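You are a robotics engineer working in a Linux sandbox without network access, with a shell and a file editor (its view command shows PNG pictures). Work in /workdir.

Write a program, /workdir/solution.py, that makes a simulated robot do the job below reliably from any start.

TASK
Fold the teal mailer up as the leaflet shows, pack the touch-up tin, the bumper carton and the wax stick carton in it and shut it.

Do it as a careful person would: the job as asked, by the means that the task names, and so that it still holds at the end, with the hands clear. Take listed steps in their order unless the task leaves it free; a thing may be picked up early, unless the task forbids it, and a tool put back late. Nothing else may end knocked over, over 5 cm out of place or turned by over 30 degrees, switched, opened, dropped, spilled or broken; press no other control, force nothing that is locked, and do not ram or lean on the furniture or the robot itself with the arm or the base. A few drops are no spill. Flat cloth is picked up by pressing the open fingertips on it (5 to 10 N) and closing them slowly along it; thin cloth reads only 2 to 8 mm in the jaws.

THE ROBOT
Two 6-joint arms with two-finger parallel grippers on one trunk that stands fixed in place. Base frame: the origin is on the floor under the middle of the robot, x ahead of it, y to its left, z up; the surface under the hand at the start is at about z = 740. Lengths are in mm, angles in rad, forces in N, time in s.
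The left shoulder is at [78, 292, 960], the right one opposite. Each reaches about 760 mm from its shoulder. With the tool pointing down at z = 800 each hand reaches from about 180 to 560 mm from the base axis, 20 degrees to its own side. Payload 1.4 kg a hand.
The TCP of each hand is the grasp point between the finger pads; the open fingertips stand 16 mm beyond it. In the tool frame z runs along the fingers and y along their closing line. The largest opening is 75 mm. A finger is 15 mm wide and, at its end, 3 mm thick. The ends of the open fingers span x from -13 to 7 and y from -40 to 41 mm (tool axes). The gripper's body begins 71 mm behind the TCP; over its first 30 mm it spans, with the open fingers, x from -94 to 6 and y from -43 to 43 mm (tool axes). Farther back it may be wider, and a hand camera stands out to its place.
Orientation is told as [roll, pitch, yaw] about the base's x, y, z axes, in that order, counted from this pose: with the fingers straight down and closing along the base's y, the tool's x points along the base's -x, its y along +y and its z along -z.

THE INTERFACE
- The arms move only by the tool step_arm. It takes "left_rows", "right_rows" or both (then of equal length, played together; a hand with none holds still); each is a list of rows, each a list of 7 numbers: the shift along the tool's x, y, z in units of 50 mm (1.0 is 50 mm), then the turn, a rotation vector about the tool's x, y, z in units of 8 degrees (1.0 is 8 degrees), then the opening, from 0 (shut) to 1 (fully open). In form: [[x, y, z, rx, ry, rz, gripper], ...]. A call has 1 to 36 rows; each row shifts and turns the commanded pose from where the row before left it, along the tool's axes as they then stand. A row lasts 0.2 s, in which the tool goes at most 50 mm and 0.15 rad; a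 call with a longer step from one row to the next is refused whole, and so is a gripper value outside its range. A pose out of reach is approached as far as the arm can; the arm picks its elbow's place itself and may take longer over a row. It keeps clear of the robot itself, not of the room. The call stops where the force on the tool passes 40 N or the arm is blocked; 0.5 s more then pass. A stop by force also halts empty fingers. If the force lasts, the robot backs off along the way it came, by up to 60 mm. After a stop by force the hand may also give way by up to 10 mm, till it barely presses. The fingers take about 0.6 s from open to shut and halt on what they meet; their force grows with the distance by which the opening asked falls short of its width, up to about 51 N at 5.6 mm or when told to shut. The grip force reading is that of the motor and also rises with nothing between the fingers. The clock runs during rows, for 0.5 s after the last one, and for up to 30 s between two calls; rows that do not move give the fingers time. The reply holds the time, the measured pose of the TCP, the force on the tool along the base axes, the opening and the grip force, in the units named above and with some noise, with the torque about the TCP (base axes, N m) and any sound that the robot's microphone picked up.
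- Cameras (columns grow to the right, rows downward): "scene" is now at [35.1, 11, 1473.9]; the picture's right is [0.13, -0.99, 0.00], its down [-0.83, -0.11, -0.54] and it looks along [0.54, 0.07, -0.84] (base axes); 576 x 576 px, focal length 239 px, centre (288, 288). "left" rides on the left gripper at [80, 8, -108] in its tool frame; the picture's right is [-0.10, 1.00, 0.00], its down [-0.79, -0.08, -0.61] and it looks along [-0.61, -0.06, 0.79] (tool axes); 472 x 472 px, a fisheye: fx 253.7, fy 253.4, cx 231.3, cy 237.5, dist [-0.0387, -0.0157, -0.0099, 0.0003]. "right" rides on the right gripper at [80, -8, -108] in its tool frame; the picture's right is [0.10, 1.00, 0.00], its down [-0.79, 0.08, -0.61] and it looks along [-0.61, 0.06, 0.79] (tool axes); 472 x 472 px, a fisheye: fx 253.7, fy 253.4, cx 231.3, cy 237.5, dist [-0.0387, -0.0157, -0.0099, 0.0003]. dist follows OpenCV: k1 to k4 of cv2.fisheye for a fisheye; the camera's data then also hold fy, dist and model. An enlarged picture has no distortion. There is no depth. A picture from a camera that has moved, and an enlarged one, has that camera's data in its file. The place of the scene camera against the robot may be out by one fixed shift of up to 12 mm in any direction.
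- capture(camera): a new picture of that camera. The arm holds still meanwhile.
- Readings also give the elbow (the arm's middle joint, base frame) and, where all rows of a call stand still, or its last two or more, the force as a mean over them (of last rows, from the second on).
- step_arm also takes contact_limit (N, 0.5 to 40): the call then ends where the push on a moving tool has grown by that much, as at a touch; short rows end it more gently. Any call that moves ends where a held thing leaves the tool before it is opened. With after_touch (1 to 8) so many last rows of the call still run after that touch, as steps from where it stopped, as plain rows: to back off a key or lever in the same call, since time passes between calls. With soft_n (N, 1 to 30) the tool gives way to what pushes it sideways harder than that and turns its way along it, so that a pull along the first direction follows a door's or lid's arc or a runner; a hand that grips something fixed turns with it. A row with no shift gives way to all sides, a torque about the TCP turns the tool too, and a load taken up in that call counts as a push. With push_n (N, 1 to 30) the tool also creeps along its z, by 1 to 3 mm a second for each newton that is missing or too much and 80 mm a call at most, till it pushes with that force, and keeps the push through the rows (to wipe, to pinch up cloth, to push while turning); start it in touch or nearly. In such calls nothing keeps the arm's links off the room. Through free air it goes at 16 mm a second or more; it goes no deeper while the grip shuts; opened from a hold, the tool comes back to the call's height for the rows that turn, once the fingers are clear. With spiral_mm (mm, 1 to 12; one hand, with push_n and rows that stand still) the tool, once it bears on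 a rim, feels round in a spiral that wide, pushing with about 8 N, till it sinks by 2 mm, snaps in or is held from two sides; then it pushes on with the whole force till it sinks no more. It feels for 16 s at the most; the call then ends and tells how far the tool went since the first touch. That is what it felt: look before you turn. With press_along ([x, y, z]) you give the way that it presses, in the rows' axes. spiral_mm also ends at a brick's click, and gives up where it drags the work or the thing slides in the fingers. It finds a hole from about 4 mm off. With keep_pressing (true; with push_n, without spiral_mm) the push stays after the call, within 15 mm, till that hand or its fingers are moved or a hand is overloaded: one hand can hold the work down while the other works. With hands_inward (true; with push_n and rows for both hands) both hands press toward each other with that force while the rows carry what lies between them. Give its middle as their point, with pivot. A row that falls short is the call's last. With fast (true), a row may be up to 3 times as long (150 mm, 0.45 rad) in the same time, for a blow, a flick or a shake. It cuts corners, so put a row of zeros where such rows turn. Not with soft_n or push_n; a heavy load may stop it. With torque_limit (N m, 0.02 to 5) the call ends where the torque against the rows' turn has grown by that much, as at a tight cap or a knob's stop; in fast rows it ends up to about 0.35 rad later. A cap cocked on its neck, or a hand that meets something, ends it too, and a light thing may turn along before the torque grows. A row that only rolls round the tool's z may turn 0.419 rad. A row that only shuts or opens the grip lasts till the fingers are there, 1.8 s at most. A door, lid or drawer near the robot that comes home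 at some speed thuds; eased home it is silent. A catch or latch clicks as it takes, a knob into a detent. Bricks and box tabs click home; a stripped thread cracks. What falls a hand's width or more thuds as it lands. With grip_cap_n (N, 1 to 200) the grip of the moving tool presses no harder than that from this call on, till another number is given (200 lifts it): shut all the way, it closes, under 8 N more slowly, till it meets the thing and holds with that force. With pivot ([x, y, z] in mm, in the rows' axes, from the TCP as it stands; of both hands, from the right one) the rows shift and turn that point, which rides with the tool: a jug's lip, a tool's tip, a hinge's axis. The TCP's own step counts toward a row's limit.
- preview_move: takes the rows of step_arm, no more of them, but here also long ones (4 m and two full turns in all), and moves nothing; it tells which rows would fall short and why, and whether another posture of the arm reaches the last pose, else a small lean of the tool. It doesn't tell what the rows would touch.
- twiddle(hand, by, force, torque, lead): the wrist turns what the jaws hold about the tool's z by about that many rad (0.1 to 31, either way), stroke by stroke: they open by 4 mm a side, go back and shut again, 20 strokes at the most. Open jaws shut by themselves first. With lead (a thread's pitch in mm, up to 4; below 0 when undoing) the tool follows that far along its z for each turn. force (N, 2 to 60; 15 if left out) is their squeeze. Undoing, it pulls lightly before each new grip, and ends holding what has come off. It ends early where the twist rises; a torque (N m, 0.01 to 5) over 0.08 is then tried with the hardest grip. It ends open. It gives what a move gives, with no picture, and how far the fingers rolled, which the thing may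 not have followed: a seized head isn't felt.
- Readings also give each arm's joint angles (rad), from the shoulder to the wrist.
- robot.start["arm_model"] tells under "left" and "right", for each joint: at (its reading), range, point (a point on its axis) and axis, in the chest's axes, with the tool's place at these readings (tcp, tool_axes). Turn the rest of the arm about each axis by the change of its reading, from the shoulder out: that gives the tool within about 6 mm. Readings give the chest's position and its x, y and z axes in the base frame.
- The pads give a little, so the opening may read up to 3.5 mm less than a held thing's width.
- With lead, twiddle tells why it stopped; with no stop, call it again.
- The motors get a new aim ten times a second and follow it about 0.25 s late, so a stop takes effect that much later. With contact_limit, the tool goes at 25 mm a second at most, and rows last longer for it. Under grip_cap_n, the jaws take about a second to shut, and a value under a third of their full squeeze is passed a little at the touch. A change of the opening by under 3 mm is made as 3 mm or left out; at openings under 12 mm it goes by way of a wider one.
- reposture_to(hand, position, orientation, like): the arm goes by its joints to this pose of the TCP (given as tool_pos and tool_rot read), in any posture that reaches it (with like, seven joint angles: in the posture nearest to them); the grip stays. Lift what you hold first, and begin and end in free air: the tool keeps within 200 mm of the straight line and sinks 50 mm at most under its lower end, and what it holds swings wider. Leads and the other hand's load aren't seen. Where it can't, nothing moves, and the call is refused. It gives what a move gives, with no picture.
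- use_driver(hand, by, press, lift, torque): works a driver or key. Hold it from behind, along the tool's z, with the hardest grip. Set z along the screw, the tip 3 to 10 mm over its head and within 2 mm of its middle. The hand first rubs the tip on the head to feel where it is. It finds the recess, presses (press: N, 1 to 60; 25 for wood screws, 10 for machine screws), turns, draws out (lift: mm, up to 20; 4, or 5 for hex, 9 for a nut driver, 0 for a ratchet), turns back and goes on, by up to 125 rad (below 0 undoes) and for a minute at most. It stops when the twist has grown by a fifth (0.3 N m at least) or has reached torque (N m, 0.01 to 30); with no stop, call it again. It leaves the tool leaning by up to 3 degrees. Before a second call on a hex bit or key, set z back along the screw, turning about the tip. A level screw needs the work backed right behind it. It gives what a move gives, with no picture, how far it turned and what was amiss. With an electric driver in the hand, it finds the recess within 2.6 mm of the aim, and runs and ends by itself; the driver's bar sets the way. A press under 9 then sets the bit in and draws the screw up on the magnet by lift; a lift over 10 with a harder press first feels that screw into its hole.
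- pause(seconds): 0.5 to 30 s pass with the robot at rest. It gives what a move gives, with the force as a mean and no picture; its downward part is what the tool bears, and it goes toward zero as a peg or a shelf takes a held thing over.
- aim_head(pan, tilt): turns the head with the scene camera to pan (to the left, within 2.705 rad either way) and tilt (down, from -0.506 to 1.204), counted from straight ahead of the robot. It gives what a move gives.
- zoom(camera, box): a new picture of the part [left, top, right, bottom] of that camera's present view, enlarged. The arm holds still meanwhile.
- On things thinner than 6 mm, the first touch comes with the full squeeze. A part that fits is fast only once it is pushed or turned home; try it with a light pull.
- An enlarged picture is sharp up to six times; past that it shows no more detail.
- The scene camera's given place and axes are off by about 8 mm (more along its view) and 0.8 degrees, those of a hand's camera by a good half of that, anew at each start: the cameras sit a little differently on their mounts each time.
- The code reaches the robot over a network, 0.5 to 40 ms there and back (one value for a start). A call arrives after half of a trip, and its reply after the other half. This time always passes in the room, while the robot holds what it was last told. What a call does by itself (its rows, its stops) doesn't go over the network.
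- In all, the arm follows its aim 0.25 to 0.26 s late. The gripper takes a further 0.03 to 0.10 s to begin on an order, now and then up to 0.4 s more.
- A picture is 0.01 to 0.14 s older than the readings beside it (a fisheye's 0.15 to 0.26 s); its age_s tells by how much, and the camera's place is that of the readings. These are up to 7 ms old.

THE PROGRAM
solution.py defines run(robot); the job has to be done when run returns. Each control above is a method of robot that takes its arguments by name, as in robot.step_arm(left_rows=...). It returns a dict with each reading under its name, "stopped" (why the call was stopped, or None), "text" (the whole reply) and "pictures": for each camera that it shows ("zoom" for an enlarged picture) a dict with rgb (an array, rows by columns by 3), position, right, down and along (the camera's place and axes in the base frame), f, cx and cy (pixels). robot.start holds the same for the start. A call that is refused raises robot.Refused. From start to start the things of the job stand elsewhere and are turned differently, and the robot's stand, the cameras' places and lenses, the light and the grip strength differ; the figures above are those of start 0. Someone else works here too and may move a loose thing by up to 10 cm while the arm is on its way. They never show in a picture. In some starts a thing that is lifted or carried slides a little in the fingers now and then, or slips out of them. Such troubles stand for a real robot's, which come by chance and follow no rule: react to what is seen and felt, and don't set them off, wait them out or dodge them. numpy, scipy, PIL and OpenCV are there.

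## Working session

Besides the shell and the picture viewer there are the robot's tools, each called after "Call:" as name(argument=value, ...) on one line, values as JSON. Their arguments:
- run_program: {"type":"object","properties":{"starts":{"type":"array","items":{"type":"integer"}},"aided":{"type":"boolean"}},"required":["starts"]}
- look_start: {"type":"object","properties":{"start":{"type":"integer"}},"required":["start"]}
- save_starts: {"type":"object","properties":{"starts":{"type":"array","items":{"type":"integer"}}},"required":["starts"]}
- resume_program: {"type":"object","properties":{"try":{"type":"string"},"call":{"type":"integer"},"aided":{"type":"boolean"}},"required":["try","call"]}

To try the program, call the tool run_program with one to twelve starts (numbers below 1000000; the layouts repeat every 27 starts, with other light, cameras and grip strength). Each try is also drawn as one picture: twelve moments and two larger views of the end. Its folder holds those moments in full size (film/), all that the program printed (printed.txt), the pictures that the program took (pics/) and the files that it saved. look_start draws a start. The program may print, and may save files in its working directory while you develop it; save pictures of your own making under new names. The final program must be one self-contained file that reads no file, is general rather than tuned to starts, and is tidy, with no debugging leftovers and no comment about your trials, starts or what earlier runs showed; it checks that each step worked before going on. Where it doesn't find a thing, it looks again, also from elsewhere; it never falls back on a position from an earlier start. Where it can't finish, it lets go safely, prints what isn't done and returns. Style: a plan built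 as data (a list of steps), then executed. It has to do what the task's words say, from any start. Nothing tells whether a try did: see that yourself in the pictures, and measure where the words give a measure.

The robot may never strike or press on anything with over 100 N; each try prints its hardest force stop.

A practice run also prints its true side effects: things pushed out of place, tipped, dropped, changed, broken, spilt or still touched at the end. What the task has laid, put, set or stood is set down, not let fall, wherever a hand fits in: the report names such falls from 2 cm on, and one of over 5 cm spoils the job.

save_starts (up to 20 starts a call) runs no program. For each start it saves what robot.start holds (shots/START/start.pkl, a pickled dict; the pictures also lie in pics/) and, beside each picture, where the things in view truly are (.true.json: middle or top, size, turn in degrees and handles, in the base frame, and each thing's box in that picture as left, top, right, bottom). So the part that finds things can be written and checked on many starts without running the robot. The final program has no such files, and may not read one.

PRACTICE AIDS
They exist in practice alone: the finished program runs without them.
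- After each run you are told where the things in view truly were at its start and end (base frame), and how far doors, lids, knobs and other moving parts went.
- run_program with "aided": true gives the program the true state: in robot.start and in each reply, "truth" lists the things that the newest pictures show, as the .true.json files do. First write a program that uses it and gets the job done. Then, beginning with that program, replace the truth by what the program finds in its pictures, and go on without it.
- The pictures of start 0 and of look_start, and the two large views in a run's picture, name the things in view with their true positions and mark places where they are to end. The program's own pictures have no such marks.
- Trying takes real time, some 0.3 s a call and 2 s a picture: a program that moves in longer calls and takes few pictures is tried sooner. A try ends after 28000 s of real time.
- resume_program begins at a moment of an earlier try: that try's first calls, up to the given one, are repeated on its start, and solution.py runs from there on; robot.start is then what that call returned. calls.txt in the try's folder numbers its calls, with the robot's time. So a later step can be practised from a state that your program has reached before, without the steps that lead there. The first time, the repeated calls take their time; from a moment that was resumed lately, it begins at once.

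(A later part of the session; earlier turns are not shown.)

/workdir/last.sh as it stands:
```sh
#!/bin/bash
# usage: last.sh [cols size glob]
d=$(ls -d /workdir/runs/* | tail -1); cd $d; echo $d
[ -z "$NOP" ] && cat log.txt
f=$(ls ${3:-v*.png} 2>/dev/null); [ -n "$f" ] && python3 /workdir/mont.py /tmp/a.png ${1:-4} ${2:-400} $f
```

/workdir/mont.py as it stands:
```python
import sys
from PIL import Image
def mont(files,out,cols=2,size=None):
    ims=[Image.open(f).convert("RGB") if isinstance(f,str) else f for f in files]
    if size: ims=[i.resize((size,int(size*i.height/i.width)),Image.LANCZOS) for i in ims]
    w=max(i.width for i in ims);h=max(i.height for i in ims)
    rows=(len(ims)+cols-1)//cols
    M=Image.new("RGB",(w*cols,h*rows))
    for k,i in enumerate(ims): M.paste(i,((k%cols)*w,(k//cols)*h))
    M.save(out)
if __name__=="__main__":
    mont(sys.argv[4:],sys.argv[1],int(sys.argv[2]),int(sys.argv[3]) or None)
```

Call:
resume_program(try="043_start0", call=134, aided=true)

```text
start 0: the program ran to its end; ended at 237 s after 15 calls; force stops 0; side effects: none; picture: runs/045_start0/film.png
truly, at the start (base frame, mm): teal mailer middle [440.0, 57.0, 741.0], turned -71.0 degrees; touch-up tin middle [645.0, 437.0, 751.0], turned 155.0 degrees; teal mailer inside top [444.0, 58.0, 743.0], turned -71.0 degrees; bumper carton middle [640.0, -152.0, 750.0], turned 142.0 degrees; wax stick carton middle [466.0, -243.0, 749.0], turned 179.0 degrees; teal mailer right front ear middle [397.0, -91.0, 741.0], turned to -0.0 degrees (shut 90.0, open 0.0); teal mailer front wall middle [355.0, 26.0, 741.0], turned to 0.0 degrees (shut 90.0, open 0.0); teal mailer left front ear middle [314.0, 145.0, 741.0], turned to -0.0 degrees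 (shut 90.0, open 0.0); teal mailer right outer wall middle [486.0, -74.0, 741.0], turned to -0.0 degrees (shut 90.0, open 0.0); teal mailer right wall top middle [498.0, -109.0, 741.0], turned to 0.0 degrees (shut 90.0, open 0.0); teal mailer left wall top middle [382.0, 222.0, 741.0], turned to 0.0 degrees (shut 90.0, open 0.0); teal mailer left outer wall middle [394.0, 187.0, 741.0], turned to -0.0 degrees (shut 90.0, open 0.0); teal mailer left inner wall middle [369.0, 258.0, 741.0], turned to 0.0 degrees (shut 90.0, open 0.0); teal mailer right inner wall middle [511.0, -144.0, 741.0], turned to 0.0 degrees (shut 90.0, open 0.0); teal mailer left back ear middle [483.0, 204.0, 741.0], turned to 0.0 degrees (shut 90.0, open 0.0); teal mailer right back ear middle [566.0, -32.0, 741.0], turned to 0.0 degrees (shut 90.0, open 0.0)
truly, at the end (base frame, mm): teal mailer middle [389.0, -5.0, 741.0], turned -85.0 degrees; touch-up tin middle [645.0, 437.0, 751.0], turned 155.0 degrees; teal mailer inside top [393.0, -4.0, 743.0], turned -85.0 degrees; bumper carton middle [640.0, -152.0, 750.0], turned 142.0 degrees; wax stick carton middle [500.0, -250.0, 749.0], turned 178.0 degrees; teal mailer left inner wall middle [371.0, 208.0, 742.0], turned to 1.1 degrees (shut 90.0, open 0.0); teal mailer left wall top middle [374.0, 171.0, 742.0], turned to -0.7 degrees (shut 90.0, open 0.0); teal mailer front wall middle [327.0, -10.0, 775.0], turned to 80.7 degrees (shut 90.0, open 0.0); teal mailer left front ear middle [316.0, 115.0, 774.0], turned to -1.1 degrees (shut 90.0, open 0.0); teal mailer left outer wall middle [377.0, 133.0, 742.0], turned to 0.1 degrees (shut 90.0, open 0.0); teal mailer left back ear middle [443.0, 126.0, 773.0], turned to -4.6 degrees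 (shut 90.0, open 0.0); teal mailer left lid wing middle [457.0, 119.0, 863.0], turned to 0.0 degrees (shut 90.0, open 0.0); teal mailer lid middle [467.0, 2.0, 864.0], turned to 4.5 degrees (shut 90.0, open 0.0); teal mailer back wall middle [452.0, 1.0, 775.0], turned to 78.0 degrees (shut 90.0, open 0.0); teal mailer right front ear middle [338.0, -135.0, 774.0], turned to -1.1 degrees (shut 90.0, open 0.0); teal mailer tuck flap middle [478.0, 3.0, 949.0], turned to 0.1 degrees (shut 90.0, open 0.0)
truly, parts that move: teal mailer right front ear turns from 90 (shut) to 0 (open) degrees: -0 at the start, -3.5 to -0 on the way, -1.1 at the end; teal mailer front wall turns from 90 (shut) to 0 (open) degrees: 0 at the start, 0 to 137.3 on the way, 80.7 at the end; teal mailer left front ear turns from 90 (shut) to 0 (open) degrees: -0 at the start, -3.5 to 1.1 on the way, -1.1 at the end; teal mailer right outer wall turns from 90 (shut) to 0 (open) degrees: -0 at the start, -0 to 0.6 on the way, -0 at the end; teal mailer right wall top turns from 90 (shut) to 0 (open) degrees: 0 at the start, 0 to 0.4 on the way, 0.4 at the end; teal mailer left wall top turns from 90 (shut) to 0 (open) degrees: 0 at the start, -0.8 to 0 on the way, -0.7 at the end; teal mailer left outer wall turns from 90 (shut) to 0 (open) degrees: -0 at the start, -0.1 to 0.1 on the way, 0.1 at the end; teal mailer left inner wall turns from 90 (shut) to 0 (open) degrees: 0 at the start, 0 to 1.3 on the way, 1.1 at the end
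```

```bash
cd /workdir && ./last.sh 5 320
```

```text
/workdir/runs/045_start0
[136] see l anchor 155 0.85 [4.4 2.  1.1] lbe:0/-5
[137] held m[389, -5, 742]-85 | l [181.6  -6.9  -4.3] e[ 7.6 -8.9 -6.3] g44
[139] see r front 90 0.87 [ 2.7  1.2 -1.2] lbe:0/-5 lid:2/4
[141] 90 m[389, -5, 742]-85 front=88 | r [-43.4 -61.8  57.6] e[ 1.6 -0.9  0.6] g0
[143] 143 m[389, -5, 741]-85 front=135 lfe=-1 | r [-44.2 -20.   38.7] e[ 0.8 -6.4  0.8] g0
[145] waited m[389, -5, 741]-85 front=137 lfe=-4 rfe=-4 | r [-44.5 -18.6  37.7] e[ 0.5 -5.  -0.2] g0
[148] see r rest 157 0.9 [ 0.8  1.  -1.2] lbe:0/-5
[148] rest m[389, -5, 742]-85 front=81 lfe=-1 rfe=-1
SAVED c7 149
```

View /tmp/a.png

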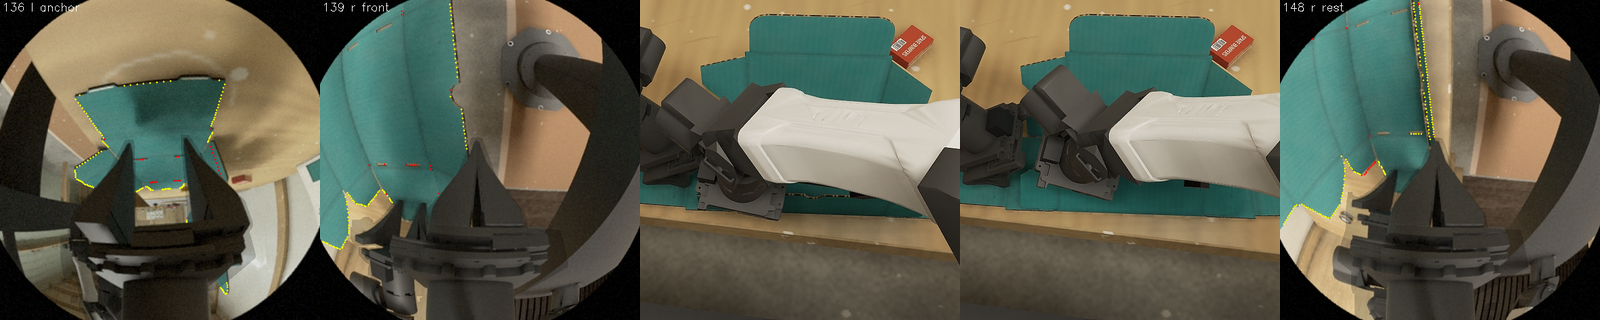

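```bash
cd /workdir; ls; wc -l *.py
```

```text
an1.py
an10.py
an11.py
an12.py
an13.py
an14.py
an15.py
an16.py
an2.py
an3.py
an4.py
an5.py
an6.py
an7.py
an8.py
an9.py
balls.npy
base.py
bot.py
card.py
coll.pkl
d1.py
d2.py
dev.py
e1.py
e10.py
e11.py
e12.py
e13.py
e14.py
e15.py
e16.py
e17.py
e2.py
e3.py
e4.py
e5.py
e6.py
e7.py
e8.py
e9.py
geo.py
geo1.py
kin.py
last.sh
lib0.py
lib1.py
mk.sh
mont.py
mount.py
pics
rect.py
runs
shots
solution.py
start0
steps.py
tr.py
track.py
vis0.py
    21 an1.py
     9 an10.py
     8 an11.py
    13 an12.py
    17 an13.py
    11 an14.py
    19 an15.py
    15 an16.py
    14 an2.py
    19 an3.py
    15 an4.py
    14 an5.py
    17 an6.py
    29 an7.py
     9 an8.py
     9 an9.py
    89 base.py
   136 bot.py
    26 card.py
     4 d1.py
    13 d2.py
    51 dev.py
    24 e1.py
    22 e10.py
     6 e11.py
    16 e12.py
     4 e13.py
    15 e14.py
    13 e15.py
     3 e16.py
    14 e17.py
    18 e2.py
    31 e3.py
     9 e4.py
    39 e5.py
    23 e6.py
    24 e7.py
    15 e8.py
    23 e9.py
   106 geo.py
    16 geo1.py
    31 kin.py
    76 lib0.py
   170 lib1.py
    12 mont.py
    18 mount.py
    20 rect.py
   505 solution.py
    86 steps.py
    15 tr.py
    96 track.py
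    59 vis0.py
  2067 total
```

```bash
cd /workdir; cat base.py card.py track.py
```

```text
import math, re, itertools, pickle, time
import cv2, numpy as np
from PIL import Image
from scipy.linalg import block_diag
from scipy.ndimage import map_coordinates
from scipy.optimize import least_squares
from scipy.spatial.transform import Rotation as Rot
np.set_printoptions(precision=1,suppress=True,linewidth=170,legacy='1.25')
D=np.pi/180; HANDS=('left','right'); SIDE={'left':-1,'right':1}; OTHER={'left':'right','right':'left'}; R0=np.diag([-1.,1.,-1.]); TABLE=740
inv=np.linalg.inv; norm=np.linalg.norm
def A(*x): return np.array(x,float)
def rv(R): return Rot.from_matrix(R).as_rotvec()
def vr(v): return Rot.from_rotvec(v).as_matrix()
def rz(a): return vr(A(0,0,a*D))
def ry(a): return vr(A(0,a*D,0))
def rx(a): return vr(A(a*D,0,0))
def rpy(r): return Rot.from_euler('xyz',r).as_matrix()@R0
def T(R=np.eye(3),p=(0,0,0)):
    M=np.eye(4); M[:3,:3]=R; M[:3,3]=p; return M
def ap(M,P): return np.asarray(P,float)@M[:3,:3].T+M[:3,3]
def mix(M,N,t): return T(M[:3,:3]@vr(t*rv(M[:3,:3].T@N[:3,:3])),M[:3,3]+t*(N[:3,3]-M[:3,3]))
def ori(cam,lean=0,to=0):
    """camera side towards azimuth cam; fingers lean by `lean` so that they point towards azimuth `to`"""
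    return vr(A(np.sin(to*D),-np.cos(to*D),0)*lean*D)@rz(cam-180)@R0
def flat(x,y,yaw): return T(rz(yaw),(x,y,TABLE))
def yaw_of(M): return math.atan2(M[1,0],M[0,0])/D
DESK=flat(0,0,-90)
def skew(a): return np.array([[0,-a[2],a[1]],[a[2],0,-a[0]],[-a[1],a[0],0]])
def wrap(a): return (a+180)%360-180
def level(M): return flat(M[0,3],M[1,3],yaw_of(M))
def cs(a): return A(math.cos(a*D),math.sin(a*D))
def rodr(a,t):
    K=skew(a)
    return np.eye(3)+np.sin(t)*K+(1-np.cos(t))*K@K
class Chain:
    def __init__(s,m,chest=(0,0,960)):
        s.keep=k=[i for i,r in enumerate(m['range']) if r[1]>r[0]]
        s.q0=np.array(m['at'])[k]; s.lim=np.array(m['range'])[k]
        s.pt=np.array(m['point'])[k]+chest; s.ax=np.array(m['axis'])[k]; s.ax/=norm(s.ax,axis=1)[:,None]
        s.tcp=np.array(m['tcp'])+chest; s.R=Rot.from_matrix(np.array(m['tool_axes']).T).as_matrix()
        s.safe=(s.lim[:,0]+A(3,3,27,3,3,3)*D,s.lim[:,1]-3*D); s.bias=np.zeros(6); s.shift=np.zeros(3)
    def fk(s,q):
        R=np.eye(3); t=s.shift; ax=[];P=[]
        for a,p,d in zip(s.ax,s.pt,q+s.bias-s.q0):
            ax.append(R@a); P.append(R@p+t)
            r=rodr(a,d); t=t+R@(p-r@p); R=R@r
        p=R@s.tcp+t; ax=np.array(ax); P=np.array(P)
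        return T(R@s.R,p),np.vstack([np.cross(ax,p-P).T,ax.T]),P
    def ik(s,M,q,tip=(0,0,0),clip=True):
        """joint angles for the pose M; where it is out of reach, the point tip keeps its place and the tool leans"""
        q=np.array(q,float); w=A(1,1,1,40,40,40); lo,hi=s.safe if clip else (q-9,q+9); goal=ap(M,tip); q=np.clip(q,lo,hi)
        for i in range(60):
            N,J,_=s.fk(q); p=ap(N,tip); e=np.r_[goal-p,rv(M[:3,:3]@N[:3,:3].T)]
            J=np.vstack([J[:3]-skew(p-N[:3,3])@J[3:],J[3:]])*w[:,None]; free=np.ones(6,bool)
            for k in range(4):
                F=J*free; d=np.linalg.solve(F.T@F+np.eye(6),F.T@(w*e)); stuck=(q<=lo)&(d<0)|(q>=hi)&(d>0)
                if not stuck.any(): break
                free&=~stuck
            q=np.clip(q+d*min(1,.3/(np.abs(d).max()+1e-12)),lo,hi)
            if np.abs(d).max()<1e-4: break
        return q,norm(e*A(1,1,1,1/D,1/D,1/D))
class Cam:
    def __init__(s,pic):
        s.pic=pic; s.p=np.array(pic['position'],float)
        s.R=Rot.from_matrix(np.array([pic['right'],pic['down'],pic['along']],float).T).as_matrix()
        s.f=np.array([pic['f'],pic.get('fy',pic['f'])]); s.c=np.array([pic['cx'],pic['cy']]); s.k=pic.get('dist')
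    def pix(s,X):
        if s.k is None: return s.c+s.f*X[...,:2]/np.maximum(X[...,2:],1)
        r=norm(X[...,:2],axis=-1,keepdims=True)+1e-9; t=np.arctan2(r,X[...,2:]); k=s.k; t2=np.minimum(t,1.3)**2
        return s.c+s.f*X[...,:2]/r*t*(1+t2*(k[0]+t2*(k[1]+t2*(k[2]+t2*k[3]))))
    def proj(s,P): return s.pix((P-s.p)@s.R)
def boxp(x,y,z): return np.array(list(itertools.product(x,y,z)),float)
def cyl(a,b,r,n=8):
    a=A(*a);b=A(*b);d=(b-a)/norm(b-a);e=np.cross(d,A(.3,.5,.8));e/=norm(e);f=np.cross(d,e)
    return np.array([p+r*(np.cos(t)*e+np.sin(t)*f) for p in(a,b) for t in np.arange(n)*2*np.pi/n])
def handparts(h,gap):
    s=-SIDE[h]; o={}
    for m,n in((1,'f+'),(-1,'f-')):
        sec=[boxp(x,(0,t),(z,)) for x,t,z in(((-2,5),3,16),((-32,6),10,-28),((-62,6),24,-57))]
        for k in(0,1): o[n+str(k)]=(np.vstack(sec[k:k+2])+A(0,gap/2,0))*A(1,m,1)
        o[n+'2']=(boxp((-82,6),(0,24),(-57,-71))+A(0,gap/2,0))*A(1,m,1)
    o['rail']=boxp((-88,5),(-43,43),(-68,-88)); o['motor']=cyl((-43.5,0,-88),(-43.5,0,-190),29); o['lump']=boxp((-94,-65),(-13,13),(-85,-112))
    o['stalk']=cyl((-20,0,-132),(85,8*s,-118),6,4); o['cam']=boxp((-12,12),(-12,12),(-24,0))@ry(-37.7).T+A(80,8*s,-108)
    return o
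def armparts(h,chain,q,gap):
    M,J,P=chain.fk(q); o={k:ap(M,v) for k,v in handparts(h,gap).items()}; ax=J[3:].T; w=ap(M,(-43.5,0,-185))
    e=ax[4]*np.sign((w-P[3])@ax[4]); c=w+M[:3,2]*6
    o['wrist']=cyl(c+e*32,c+e*92,36); o['wrist2']=cyl(w-e*45,w+e*45,25); o['pitch']=cyl(P[3]-ax[3]*33,P[3]+ax[3]*33,33); o['fore']=cyl(P[2],P[3],30); o['upper']=cyl(P[1],P[2],35)
    return o
def _mirror(P): return [(-u,v) for u,v in P[::-1]]
def _both(P): return P+_mirror(P)
# name: (parent, point on the crease, direction from the crease into the panel, outline in the flat blank)
PANELS={'base':(None,(0,0),(0,1),_both([(103.4,-56.4),(103.4,56.5)])),
 'front':('base',(0,-56.4),(0,-1),[(0,-114.5)]+_both([(6,-116),(10,-120),(11,-125.3),(100,-125.3),(100,-56.4)])),
 'back':('base',(0,56.5),(0,1),_both([(100,56.5),(100,125.5)])),
 'lid':('back',(0,125.5),(0,1),_both([(92.4,125.5),(92.4,235)])),
 'tuck':('lid',(0,235),(0,1),_both([(88,235),(88,276),(86,285.5),(81,292.5),(74,296.5),(66,298)]))}
for _s,_n in((1,'right'),(-1,'left')):
    for _k,_p,_u,_o in(('front ear','front',100,[(100,-123.5),(129,-121.5),(153,-107),(153,-64),(149.5,-60.3),(100,-60.3)]),
            ('back ear','back',100,[(100,60.3),(149.5,60.3),(153,64),(153,107),(129,121.5),(100,123.5)]),
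            ('outer','base',103.4,[(103.4,-57),(110,-58),(172.2,-58),(172.2,58),(110,58),(103.4,57)]),
            ('top',_n+' outer',172.2,[(172.2,-56),(179.2,-54),(179.2,54),(172.2,56)]),
            ('inner',_n+' top',179.2,[(179.2,-54),(247.5,-51),(247.5,-42),(251,-40),(251,-20),(247.5,-18),(247.5,18),(251,20),(251,40),(247.5,42),(247.5,51),(179.2,54)]),
            ('wing','lid',92.4,[(92.4,128),(100,128.8),(110,132.6),(120,138.3),(130,146.8),(140,157.5),(152.5,174),(152.5,207.5),(92.4,229)])):
        PANELS[_n+' '+_k]=(_p,(_s*_u,0),(_s,0),_o if _s>0 else _mirror(_o))
MID=1.35
def fold(ang):
    """pose of each panel in the mailer frame: maps flat points (u,v,0 = middle of the card)"""
    X={}
    for n,(p,o,d,_) in PANELS.items():
        if p is None: X[n]=T(p=(0,0,MID)); continue
        R=vr(A(d[1],-d[0],0)*ang.get(n,0)*D); o=A(*o,0); X[n]=X[p]@T(R,o-R@o)
    return X
def short(name):
    return name.replace('teal mailer ','').replace('wall top','top').replace(' wall','').replace('lid wing','wing').replace(' flap','')
NAMES=list(PANELS); HINGES=NAMES[1:]
def _line(n):
    while n!='base': yield n; n=PANELS[n][0]
MOVES=np.array([[h in _line(n) for h in HINGES] for n in NAMES])
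def _rim(step=4):
    rows=[]; maps=[]
    for k,(n,(par,o,d,P)) in enumerate(PANELS.items()):
        P=np.array(P,float); m=np.zeros((620,620),np.uint8); cv2.fillPoly(m,[np.round((P+310)*8).astype(np.int32)],1,shift=3); maps.append(m)
        loops=[(P,1)]+[(np.array([(su*95,sv*18),(su*100,sv*18),(su*100,sv*42),(su*95,sv*42)],float),-1) for su in(1,-1) for sv in(1,-1) if n=='base']
        for Q,sg in loops:
            sg*=np.sign(np.sum(Q[:,0]*np.roll(Q[:,1],-1)-Q[:,1]*np.roll(Q[:,0],-1)))
            for a,b in zip(Q,np.roll(Q,-1,0)):
                L=np.linalg.norm(b-a)
                if L<6: continue
                t=(b-a)/L; c=max(1,int((L-3)/step))
                for s in (np.arange(c)+.5)/c*(L-3)+1.5:
                    p=a+t*s
                    if n.endswith('inner') and abs(p[0])>246 and 16<abs(p[1])<44: continue
                    rows.append([k,*p,0,sg*t[1],-sg*t[0],0])
    rows=np.array(rows); return rows[:,0].astype(int),rows[:,1:4],rows[:,4:],np.array(maps)
RIM_K,RIM_P,RIM_N,RASTER=_rim()
def hits(X,P):
    """for rays from the camera through the points P: the share of the way at which each panel is met (inf: missed)"""
    Y=inv(X); o=Y[:,None,:3,3]; d=np.einsum('kij,nj->kni',Y[:,:3,:3],P); t=-o[...,2]/(d[...,2]+1e-12)
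    uv=np.clip(o[...,:2]+t[...,None]*d[...,:2]+310.5,0,619).astype(int)
    return np.where((RASTER[np.arange(len(X))[:,None],uv[...,1],uv[...,0]]>0)&(t>0),t,np.inf)
class View:
    def __init__(s,pic,hulls=(),own=(),pose=None):
        s.cam=Cam(pic); s.pose=T(s.cam.R,s.cam.p) if pose is None else pose; s.rgb=pic['rgb']
        x=cv2.GaussianBlur(s.rgb.astype(np.float32),(0,0),0.7); s.chroma=x[...,1]-x[...,0]; s.hue=s.chroma/(x[...,1]+x[...,0]+10)
        s.teal=np.clip((s.hue-.05)/.2,0,1); m=np.ones(s.hue.shape,np.uint8)
        if s.cam.k is not None: m[:]=0; cv2.circle(m,tuple(int(c) for c in s.cam.c),int(s.cam.f[0]*1.02),1,-1)
        grey=((s.hue>-.09)&(s.hue<.14)|(x.max(2)<14)).astype(np.uint8); grey=cv2.morphologyEx(grey,cv2.MORPH_OPEN,np.ones((5,5)))
        robot=grey&cv2.dilate(s.cover(hulls),np.ones((25,25)))|s.cover(own)
        s.free=(m>0)&(cv2.dilate(robot,np.ones((7,7)))==0)
    def cover(s,hulls):
        m=np.zeros(s.hue.shape,np.uint8)
        for V in hulls:
            V=ap(inv(s.pose),V); V=np.vstack([V,(V[:,None]+V[None]).reshape(-1,3)/2]); V=V[V[:,2]>15]
            if len(V)>2: cv2.fillConvexPoly(m,cv2.convexHull(np.clip(s.cam.pix(V),-3000,3000).astype(np.int32)),1)
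        return m
    def at(s,img,q,fill=0): return map_coordinates(img,[q[...,1]-.5,q[...,0]-.5],order=1,cval=fill)
    def open(s,q):
        i=np.floor(q).astype(int); H,W=s.free.shape
        return (i[...,0]>2)&(i[...,0]<W-3)&(i[...,1]>2)&(i[...,1]<H-3)&s.free[np.clip(i[...,1],0,H-1),np.clip(i[...,0],0,W-1)]
    def rim(s,G,ang,keep=None):
        """the edge points of the card that should show: index, place in the camera, pixel, outward normal in the picture, whether card lies beyond"""
        X=G@np.array(list(fold(ang).values())); i=np.arange(len(RIM_K)) if keep is None else np.nonzero(keep)[0]; Y=X[RIM_K[i]]
        side=-np.sign(np.sum(Y[:,:3,2]*Y[:,:3,3],1))
        P=np.einsum('nij,nj->ni',Y[:,:3,:3],RIM_P[i])+Y[:,:3,3]+Y[:,:3,2]*side[:,None]*MID; N=np.einsum('nij,nj->ni',Y[:,:3,:3],RIM_N[i])
        q=s.cam.pix(P); t=s.cam.pix(P+np.cross(Y[:,:3,2],N)*.1)-q; n=np.c_[t[:,1],-t[:,0]]; n/=np.linalg.norm(n,axis=1)[:,None]+1e-12
        n*=np.sign(np.sum(n*(s.cam.pix(P+N*.1)-q),1))[:,None]
        dist=np.linalg.norm(P,axis=1); H=hits(X,P); H[RIM_K[i],np.arange(len(i))]=np.inf
        ok=((1-H.min(0))*dist<2)&(P[:,2]>.3*dist)
        facing=-np.sum(N*P,1)/dist; step=N+P/dist[:,None]*facing[:,None]; step/=np.linalg.norm(step,axis=1)[:,None]+1e-9
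        behind=hits(X,P+step*(dist*3.5/s.cam.f[0])[:,None]).min(0)<np.inf
        ok&=~behind|(CUT[i]&(facing*2*MID*s.cam.f[0]/dist>1.2))
        return i[ok],P[ok],q[ok],n[ok],behind[ok],X
    def contrast(s,q,n,w=2.5):
        a=s.at(s.chroma,q-n*w); b=s.at(s.chroma,q+n*w)
        return np.clip((a-b)/(np.abs(a)+6),0,1)*s.at(s.teal,q-n*w)
    def score(s,G,ang,keep=None,slack=(0,)):
        i,P,q,n,_,_=s.rim(G,ang,keep); o=s.open(q)
        return np.max([s.contrast(q+n*d,n) for d in slack],0)[o].sum(),o.sum()
    def match(s,q,n,w):
        d=np.arange(-w-2.5,w+2.51,.5); S=q[:,None]+d[None,:,None]*n[:,None]; g=s.at(s.chroma,S); t=s.at(s.teal,S); j=np.arange(5,len(d)-5)
        drop=np.clip((g[:,j-4]-g[:,j+4])/(np.abs(g[:,j-4])+6),0,1)*t[:,j-5]*s.open(S[:,j]); slope=g[:,j-1]-g[:,j+1]
        peak=(slope>=g[:,j-2]-g[:,j])&(slope>=g[:,j]-g[:,j+2])&(slope>1)
        c=drop*peak*(drop>.3)*(1-.5*np.abs(d[j])/w); k=j[c.argmax(1)]; r=np.arange(len(q))
        shift=(g[r,k]-(g[r,k-4]+g[r,k+4])/2)/np.maximum(g[r,k-1]-g[r,k+1],1e-3)
        return d[k]+np.clip(shift,-1,1),c.max(1)>0
def _cut():
    c=np.ones(len(RIM_K),bool); out=np.round(RIM_P[:,:2]+RIM_N[:,:2]*1.6+310).astype(int); slot=(RIM_K==0)&(np.abs(RIM_P[:,0])<101)&(np.abs(RIM_P[:,1])<45)
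    return slot|~RASTER[:,out[:,1],out[:,0]].any(0)
CUT=_cut()
def refine(v,G,ang,loose,S,widths=(20,12,8,5,3,3)):
    """G: the mailer in the camera, S: its covariance; loose: how many degrees each crease may differ from ang"""
    a0=np.array([ang.get(h,0) for h in HINGES],float); a=a0.copy(); m=len(a); x=np.zeros(m+6)
    prior=block_diag(np.diag([1/(loose.get(h,.01)*D)**2 for h in HINGES]),inv(S))
    for w in widths:
        i,P,q,n,behind,X=v.rim(G,dict(zip(HINGES,a))); seen=np.bincount(RIM_K[i[v.open(q)]],minlength=len(NAMES))
        r,ok=v.match(q,n,w); i,P,q,n,r=i[ok],P[ok],q[ok],n[ok],r[ok]
        g=np.stack([np.sum((v.cam.pix(P+e*.1)-q)*n,1)/.1 for e in np.eye(3)],1); J=np.zeros((len(i),len(x))); J[:,m:]=np.c_[g,np.cross(P,g)]
        for j,h in enumerate(HINGES):
            _,o,e,_=PANELS[h]; J[:,j]=MOVES[RIM_K[i],j]*(np.cross(P-ap(X[j+1],(*o,0)),g)@(X[j+1][:3,:3]@A(e[1],-e[0],0)))
        dx=np.zeros(len(x))
        for it in range(5):
            wt=1/(1+((r-J@dx)/max(w/4,.8)/(2 if it==0 else 1))**2)**(1 if w>4 else 2)/max(w/2,1.5)**2
            H=J.T@(J*wt[:,None])+prior; dx=np.linalg.solve(H,J.T@(wt*r)-prior@x)
        x+=dx; a=a0+x[:m]/D; G=T(vr(dx[m+3:]),dx[m:m+3])@G
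    good=np.abs(r-J@dx)<1.3; C=inv(H)
    return dict(G=G,x=x[m:],C=C[m:,m:],ang=dict(zip(HINGES,a)),sure=dict(zip(HINGES,np.sqrt(np.diag(C))/D)),seen=dict(zip(NAMES,seen)),
        good=dict(zip(NAMES,np.bincount(RIM_K[i[good]],minlength=len(NAMES)))),share=good.sum()/max(seen.sum(),1),count=good.sum())
def scan(v,G,ang,h,angles):
    keep=MOVES[RIM_K,HINGES.index(h)]; S=np.array([v.score(G,dict(ang,**{h:a}),keep,(-2,0,2)) for a in angles])
    return S[:,0]-.35*S[:,1]
```

```bash
cd /workdir; cat mount.py bot.py
```

```text
TIP_OUTLINES={-1:[(-19,27),(-2.2,1.3),(0,0),(2.4,1.5),(6.7,17),(7.2,40)],1:[(0,40),(-2.9,8),(-2.3,1.5),(0,0),(2.3,1.3),(22,28.5)]}
TIP_APEX=(5.3,39,14.6)
def nominal_mount(h):
    s=-SIDE[h]; return T(Rot.from_matrix(np.array([[-.097*s,.995,0],[-.787,-.077*s,-.612],[-.609,-.06*s,.791]]).T).as_matrix(),(80,8*s,-108))
def find_mount(h,pic,E):
    """the hand camera's place in the tool frame, from where the open fingertips show"""
    c=Cam(pic); g=np.log(cv2.GaussianBlur(pic['rgb'][...,1].astype(np.float32),(0,0),.6)+10); s=1 if h=='left' else -1; tips=[]; seen=[]; worst=9
    for m in(-1,1):
        O=np.array(TIP_OUTLINES[m*s],float)*(s,1); P=[];N=[]
        for a,b in zip(O,O[1:]):
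            L=np.linalg.norm(b-a); k=int(min(L/2+3,10)); P+=list(a+(b-a)*((np.arange(k)+.5)/k)[:,None]); N+=[A(b[1]-a[1],a[0]-b[0])/L*s]*k
        P=np.array(P); N=np.array(N); tip=A(*TIP_APEX)*(1,m,1); q=c.pix(ap(inv(E),tip))
        for span,step in((20,1),(1,.1)):
            d=np.arange(-span,span+.01,step); Q=q+np.stack(np.meshgrid(d,d),-1).reshape(-1,2); S=Q[:,None]+P-.5
            e=np.clip(map_coordinates(g,(S+N).T[::-1],order=1)-map_coordinates(g,(S-N).T[::-1],order=1),-.2,.9).mean(0); q=Q[e.argmax()]
        tips.append(tip); seen.append(q); worst=min(worst,e.max())
    f=least_squares(lambda t:(c.pix(ap(inv(T(p=t)@E),tips))-seen).ravel(),np.zeros(3))
    return T(p=f.x)@E,worst,np.abs(f.fun).max()
class Trouble(Exception): pass
TIP=A(2,0,16)
class Way:
    """a waypoint of the right hand in the mailer's frame (the left hand takes its mirror image)"""
    def __init__(s,p,R,g=None,f=None,tip=TIP,ang=None,step=25):
        s.p,s.R,s.g,s.f,s.tip,s.ang,s.step=A(*p),R,g,f,A(*tip),ang,step
    def of(s,h):
        m=A(SIDE[h],1,1); t=A(1,SIDE[h],1); R=m[:,None]*s.R*t
        return T(R,s.p*m-R@(s.tip*t)),s.tip*t,(A(*s.f)*m if s.f is not None else np.zeros(3))
class Arm:
    K=A(80,80,80,12,10,10)
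    def lag(s):
        """how far each joint trails its command, going down and going up"""
        W,J,P=s.c.fk(s.qd); weight=np.zeros(6)
        for p,kg,n in((ap(W,(-35,0,-110)),1,6),(P[3],.6,3),(P[2],.9,2)): weight[:n]+=kg*9.81e-3*np.sum(np.cross(p-P,A(0,0,-1))*J[3:].T,1)[:n]
        rub=A(8.2,6.7,9.4,13.6,14.7,14.3)+A(0,2.6,2.3,7.7,15.8,0)*np.abs(weight); sag=A(0,.6,.3,3.5,11.4,0)*weight
        return (-rub-sag)/1000,(rub-sag)/1000
    def __init__(s,h,r):
        s.h=h; s.motor=Chain(r['arm_model'][h]); s.c=Chain(r['arm_model'][h]); s.read(r); s.mount=nominal_mount(h)
        s.cmd=s.now.copy(); s.sent=s.now.copy(); s.qd=s.q.copy(); s.off=np.zeros(6); s.g=s.gap/75; s.load=np.zeros(3); s.tip=TIP; s.short=0
    now=property(lambda s:s.c.fk(s.q)[0])
    want=property(lambda s:s.c.fk(s.qd)[0])
    def read(s,r):
        h=s.h; s.F=A(*r[h+'_wrist_force']); s.gap=r[h+'_finger_gap']
        s.q=s.motor.ik(T(rpy(r[h+'_tool_rot']),r[h+'_tool_pos']),np.array(r[h+'_joint angles'])[s.c.keep],clip=False)[0]
    def row(s,g):
        qc=s.qd+s.off
        if s.load.any():
            M,J,_=s.c.fk(s.qd); qc=qc+(J[:3].T@s.load+J[3:].T@np.cross(M[:3,:3]@s.tip,s.load))/1000/s.K
        d=inv(s.cmd)@s.motor.fk(np.clip(qc,s.c.lim[:,0]+.01,s.c.lim[:,1]-.01))[0]
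        k=min(1,49/(norm(d[:3,3])+1e-9),0.148/(norm(rv(d[:3,:3]))+1e-9))
        t=d[:3,3]*k; w=rv(d[:3,:3])*k; s.cmd=s.cmd@T(vr(w),t); s.g=g
        return [*map(float,t/50),*map(float,w/(8*D)),float(np.clip(g,0,1))]
    def follow(s,M,g):
        q,e=s.c.ik(M,s.qd,s.tip); d=q-s.qd; s.qd=q; s.short=max(s.short,e)
        lo,hi=s.lag(); s.off=np.where(d>0,np.minimum(s.off+d*8,hi),np.maximum(s.off+d*8,lo))
        return s.row(g)
    def trim(s):
        e=s.qd-s.q; lag=s.off+e; lo,hi=s.lag()
        s.off=np.clip(np.where(e>.0012,np.maximum(lag,hi),np.where(e<-.0012,np.minimum(lag,lo),s.off)),lo*2,hi*2)
        return s.row(s.g)
    def still(s): return [0]*6+[s.g]
    def parts(s): return armparts(s.h,s.c,s.q,s.gap)
class Bot:
    def __init__(s,robot):
        s.robot=robot; s.r=robot.start; s.truth=s.r.get('truth',[]); s.a={h:Arm(h,s.r) for h in HANDS}; s.n=0; s.ang={h:0. for h in HINGES}; s.M=np.eye(4)
        s.x=np.zeros(21); s.P=np.diag(np.r_[1,1,.01,np.tile(np.r_[A(.7,1,1,3,3,4)*D,6,4,3],2)]**2)
    def place(s,M,mm=15,deg=3):
        s.M=M; s.P[:3]=0; s.P[:,:3]=0; s.unsure(mm,deg)
    def unsure(s,mm,deg): s.P[:3,:3]+=np.diag(A(mm,mm,deg*D)**2)
    def where(s,h): a=s.a[h]; return ap(inv(s.M)@a.now,a.tip)*A(SIDE[h],1,1)
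    def miss(s,h): a=s.a[h]; return s.M[:3,:3].T@(ap(a.now,a.tip)-ap(a.want,a.tip))*A(SIDE[h],1,1)
    def take(s,r):
        s.n+=1; s.r=r; s.truth=r.get('truth',s.truth)
        for a in s.a.values(): a.read(r)
        trace(s)
    def play(s,rows):
        for i in range(0,len(next(iter(rows.values()))),36):
            part={h:rows[h][i:i+36] for h in rows}
            r=s.robot.step_arm(**{h+'_rows':part[h] for h in rows}); s.take(r)
            short={h:re.search(r'row (\d+):.*?short by ([\d.]+) mm and ([\d.]+) rad',r.get(h+' hand out of reach, approached as far as the arm can','')) for h in rows}
            last=min([int(m[1]) for m in short.values() if m]+[99])
            for h in rows:
                a=s.a[h]
                for k,x in enumerate(part[h][:last]):
                    t=A(*x[:3])*50; w=A(*x[3:6])*8*D; f=1
                    if short[h] and k==last-1:
                        f=1-(float(short[h][2])/norm(t) if norm(t)>100*norm(w) else float(short[h][3])/(norm(w)+1e-9))
                    a.sent=a.sent@T(vr(w*max(f,0)),t*max(f,0))
                if r['stopped']: a.sent=a.motor.fk(a.q)[0]
            if last<99 or r['stopped']:
                for h in rows:
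                    a=s.a[h]; a.cmd=a.sent.copy(); a.qd=a.q.copy(); a.off=a.motor.ik(a.cmd,a.q,clip=False)[0]-a.q; a.load=np.zeros(3)
                return False
        return True
    def go(s,h,*ways,hold=1,trim=0,frame=None):
        """h: a hand, 'both', or {hand: waypoints}"""
        ways=h if isinstance(h,dict) else {k:ways for k in(HANDS if h=='both' else (h,))}
        rows={k:[] for k in ways}; F=s.M if frame is None else frame
        for i in range(max(map(len,ways.values()))):
            legs={}; n=1
            for k,w in ways.items():
                w=w[min(i,len(w)-1)]; a=s.a[k]; N,tip,f=w.of(k); N=F@N; d=inv(a.want)@N
                n=max(n,math.ceil(norm(ap(d,tip)-tip)/w.step-.01),math.ceil(norm(rv(d[:3,:3]))/D/6-.01)); a.tip=tip
                legs[k]=(a.want@T(p=tip),N@T(p=tip),a.g,a.g if w.g is None else w.g,a.load,F[:3,:3]@f,dict(s.ang),w.ang or {})
            for j in range(1,n+1):
                t=j/n
                for k,(M,N,g0,g1,f0,f1,a0,a1) in legs.items():
                    a=s.a[k]; a.load=f0+(f1-f0)*t; rows[k].append(a.follow(mix(M,N,t)@T(p=-a.tip),g0+(g1-g0)*t))
                    for c,x in a1.items():
                        c=c if c in a0 else k+' '+c; s.ang[c]=a0[c]+(x-a0[c])*t
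                planned(s)
        for k in ways: rows[k]+=[s.a[k].row(s.a[k].g) for _ in range(hold)]
        for k in ways:
            if s.a[k].short>2: log('UNREACH',k,round(s.a[k].short),s.a[k].qd/D)
            s.a[k].short=0
        if not s.play(rows): return False
        for i in range(trim):
            bad=[k for k in ways if norm(s.miss(k))>1]
            if not bad: break
            s.play({k:[s.a[k].trim(),s.a[k].still()] for k in bad})
        return True
    def wait(s,t): s.take(s.robot.pause(seconds=t))
    def picture(s,h):
        r=s.robot.capture(camera=h); s.n+=1; s.truth=r.get('truth',s.truth); return r['pictures'][h]
    def view(s,h,pic=None):
        a=s.a[h]; own=a.parts()
        return View(pic or s.picture(h),s.a[OTHER[h]].parts().values(),[v for k,v in own.items() if k[0]=='f' and k!='fore' or k in('rail','motor')],a.now@a.mount)
    def calibrate(s,h,pic):
        E,sharp,miss=find_mount(h,pic,nominal_mount(h))
        if sharp>.25 and miss<1.5: s.a[h].mount=E
        log('mount',h,E[:3,3],round(sharp,2),round(miss,1))
    def sight(s,h,tag='',moved=1.5,pic=None,**loose):
        """looks at the mailer with a hand's camera and corrects its place, its creases and the arm's joint errors"""
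        a=s.a[h]; v=s.view(h,pic); L={c:(.5 if abs(x)<1 else 3) for c,x in s.ang.items()}
        for k,x in loose.items(): k=k.replace('_',' '); L[k if k in L else h+' '+k]=x
        s.unsure(moved,moved/3); W,J,_=a.c.fk(a.q); Rt=v.pose[:3,:3].T; own=slice(3,12) if h=='left' else slice(12,21)
        def twist(p): return np.block([[Rt,-Rt@skew(v.pose[:3,3]-p)],[0*Rt,Rt]])
        H=np.zeros((6,21)); H[:,:3]=twist(s.M[:3,3])[:,[0,1,5]]; H[:,own]=-twist(W[:3,3])@np.c_[J,np.eye(6,3)]
        play=twist(ap(W,TIP))*A(1.3,1.3,1.3,.4*D,.4*D,.4*D); S=H@s.P@H.T+play@play.T
        G=inv(v.pose)@s.M; ang=dict(s.ang); r=refine(v,G,ang,L,S)
        for c in HINGES:
            if L[c]>3 and r['good'][c]<.7*r['seen'][c]+4:
                span=np.arange(max(s.ang[c]-4*L[c],-3),min(s.ang[c]+4*L[c],178),2.5); guess=dict(ang,**{c:span[scan(v,r['G'],r['ang'],c,span).argmax()]})
                t=refine(v,G,guess,L,S)
                if t['count']>r['count']+3: r,ang=t,guess
        old=s.where(h); r['ok']=r['count']>40 and r['share']>.45
        if r['ok']:
            K=s.P@H.T@inv(S); dx=K@r['x']; s.P=s.P-K@(S-r['C'])@K.T; s.x+=dx; s.M=flat(*(s.M[:2,3]+dx[:2]),yaw_of(s.M)+dx[2]/D)
            for b,x in zip(s.a.values(),dx[3:].reshape(2,9)): b.c.bias=b.c.bias+x[:6]; b.c.shift=b.c.shift+x[6:]
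            a.c.shift=s.x[own][6:]; a.c.shift=a.c.shift+ap(s.M@inv(a.mount@r['G']),a.tip)-ap(a.now,a.tip)
            for c in HINGES:
                if L[c]>1 and r['sure'][c]<.7*L[c]: s.ang[c]=r['ang'][c]
        sighted(s,h,v,r,old,tag)
        if not r['ok']: raise Trouble('lost sight of the mailer')
        return r
```

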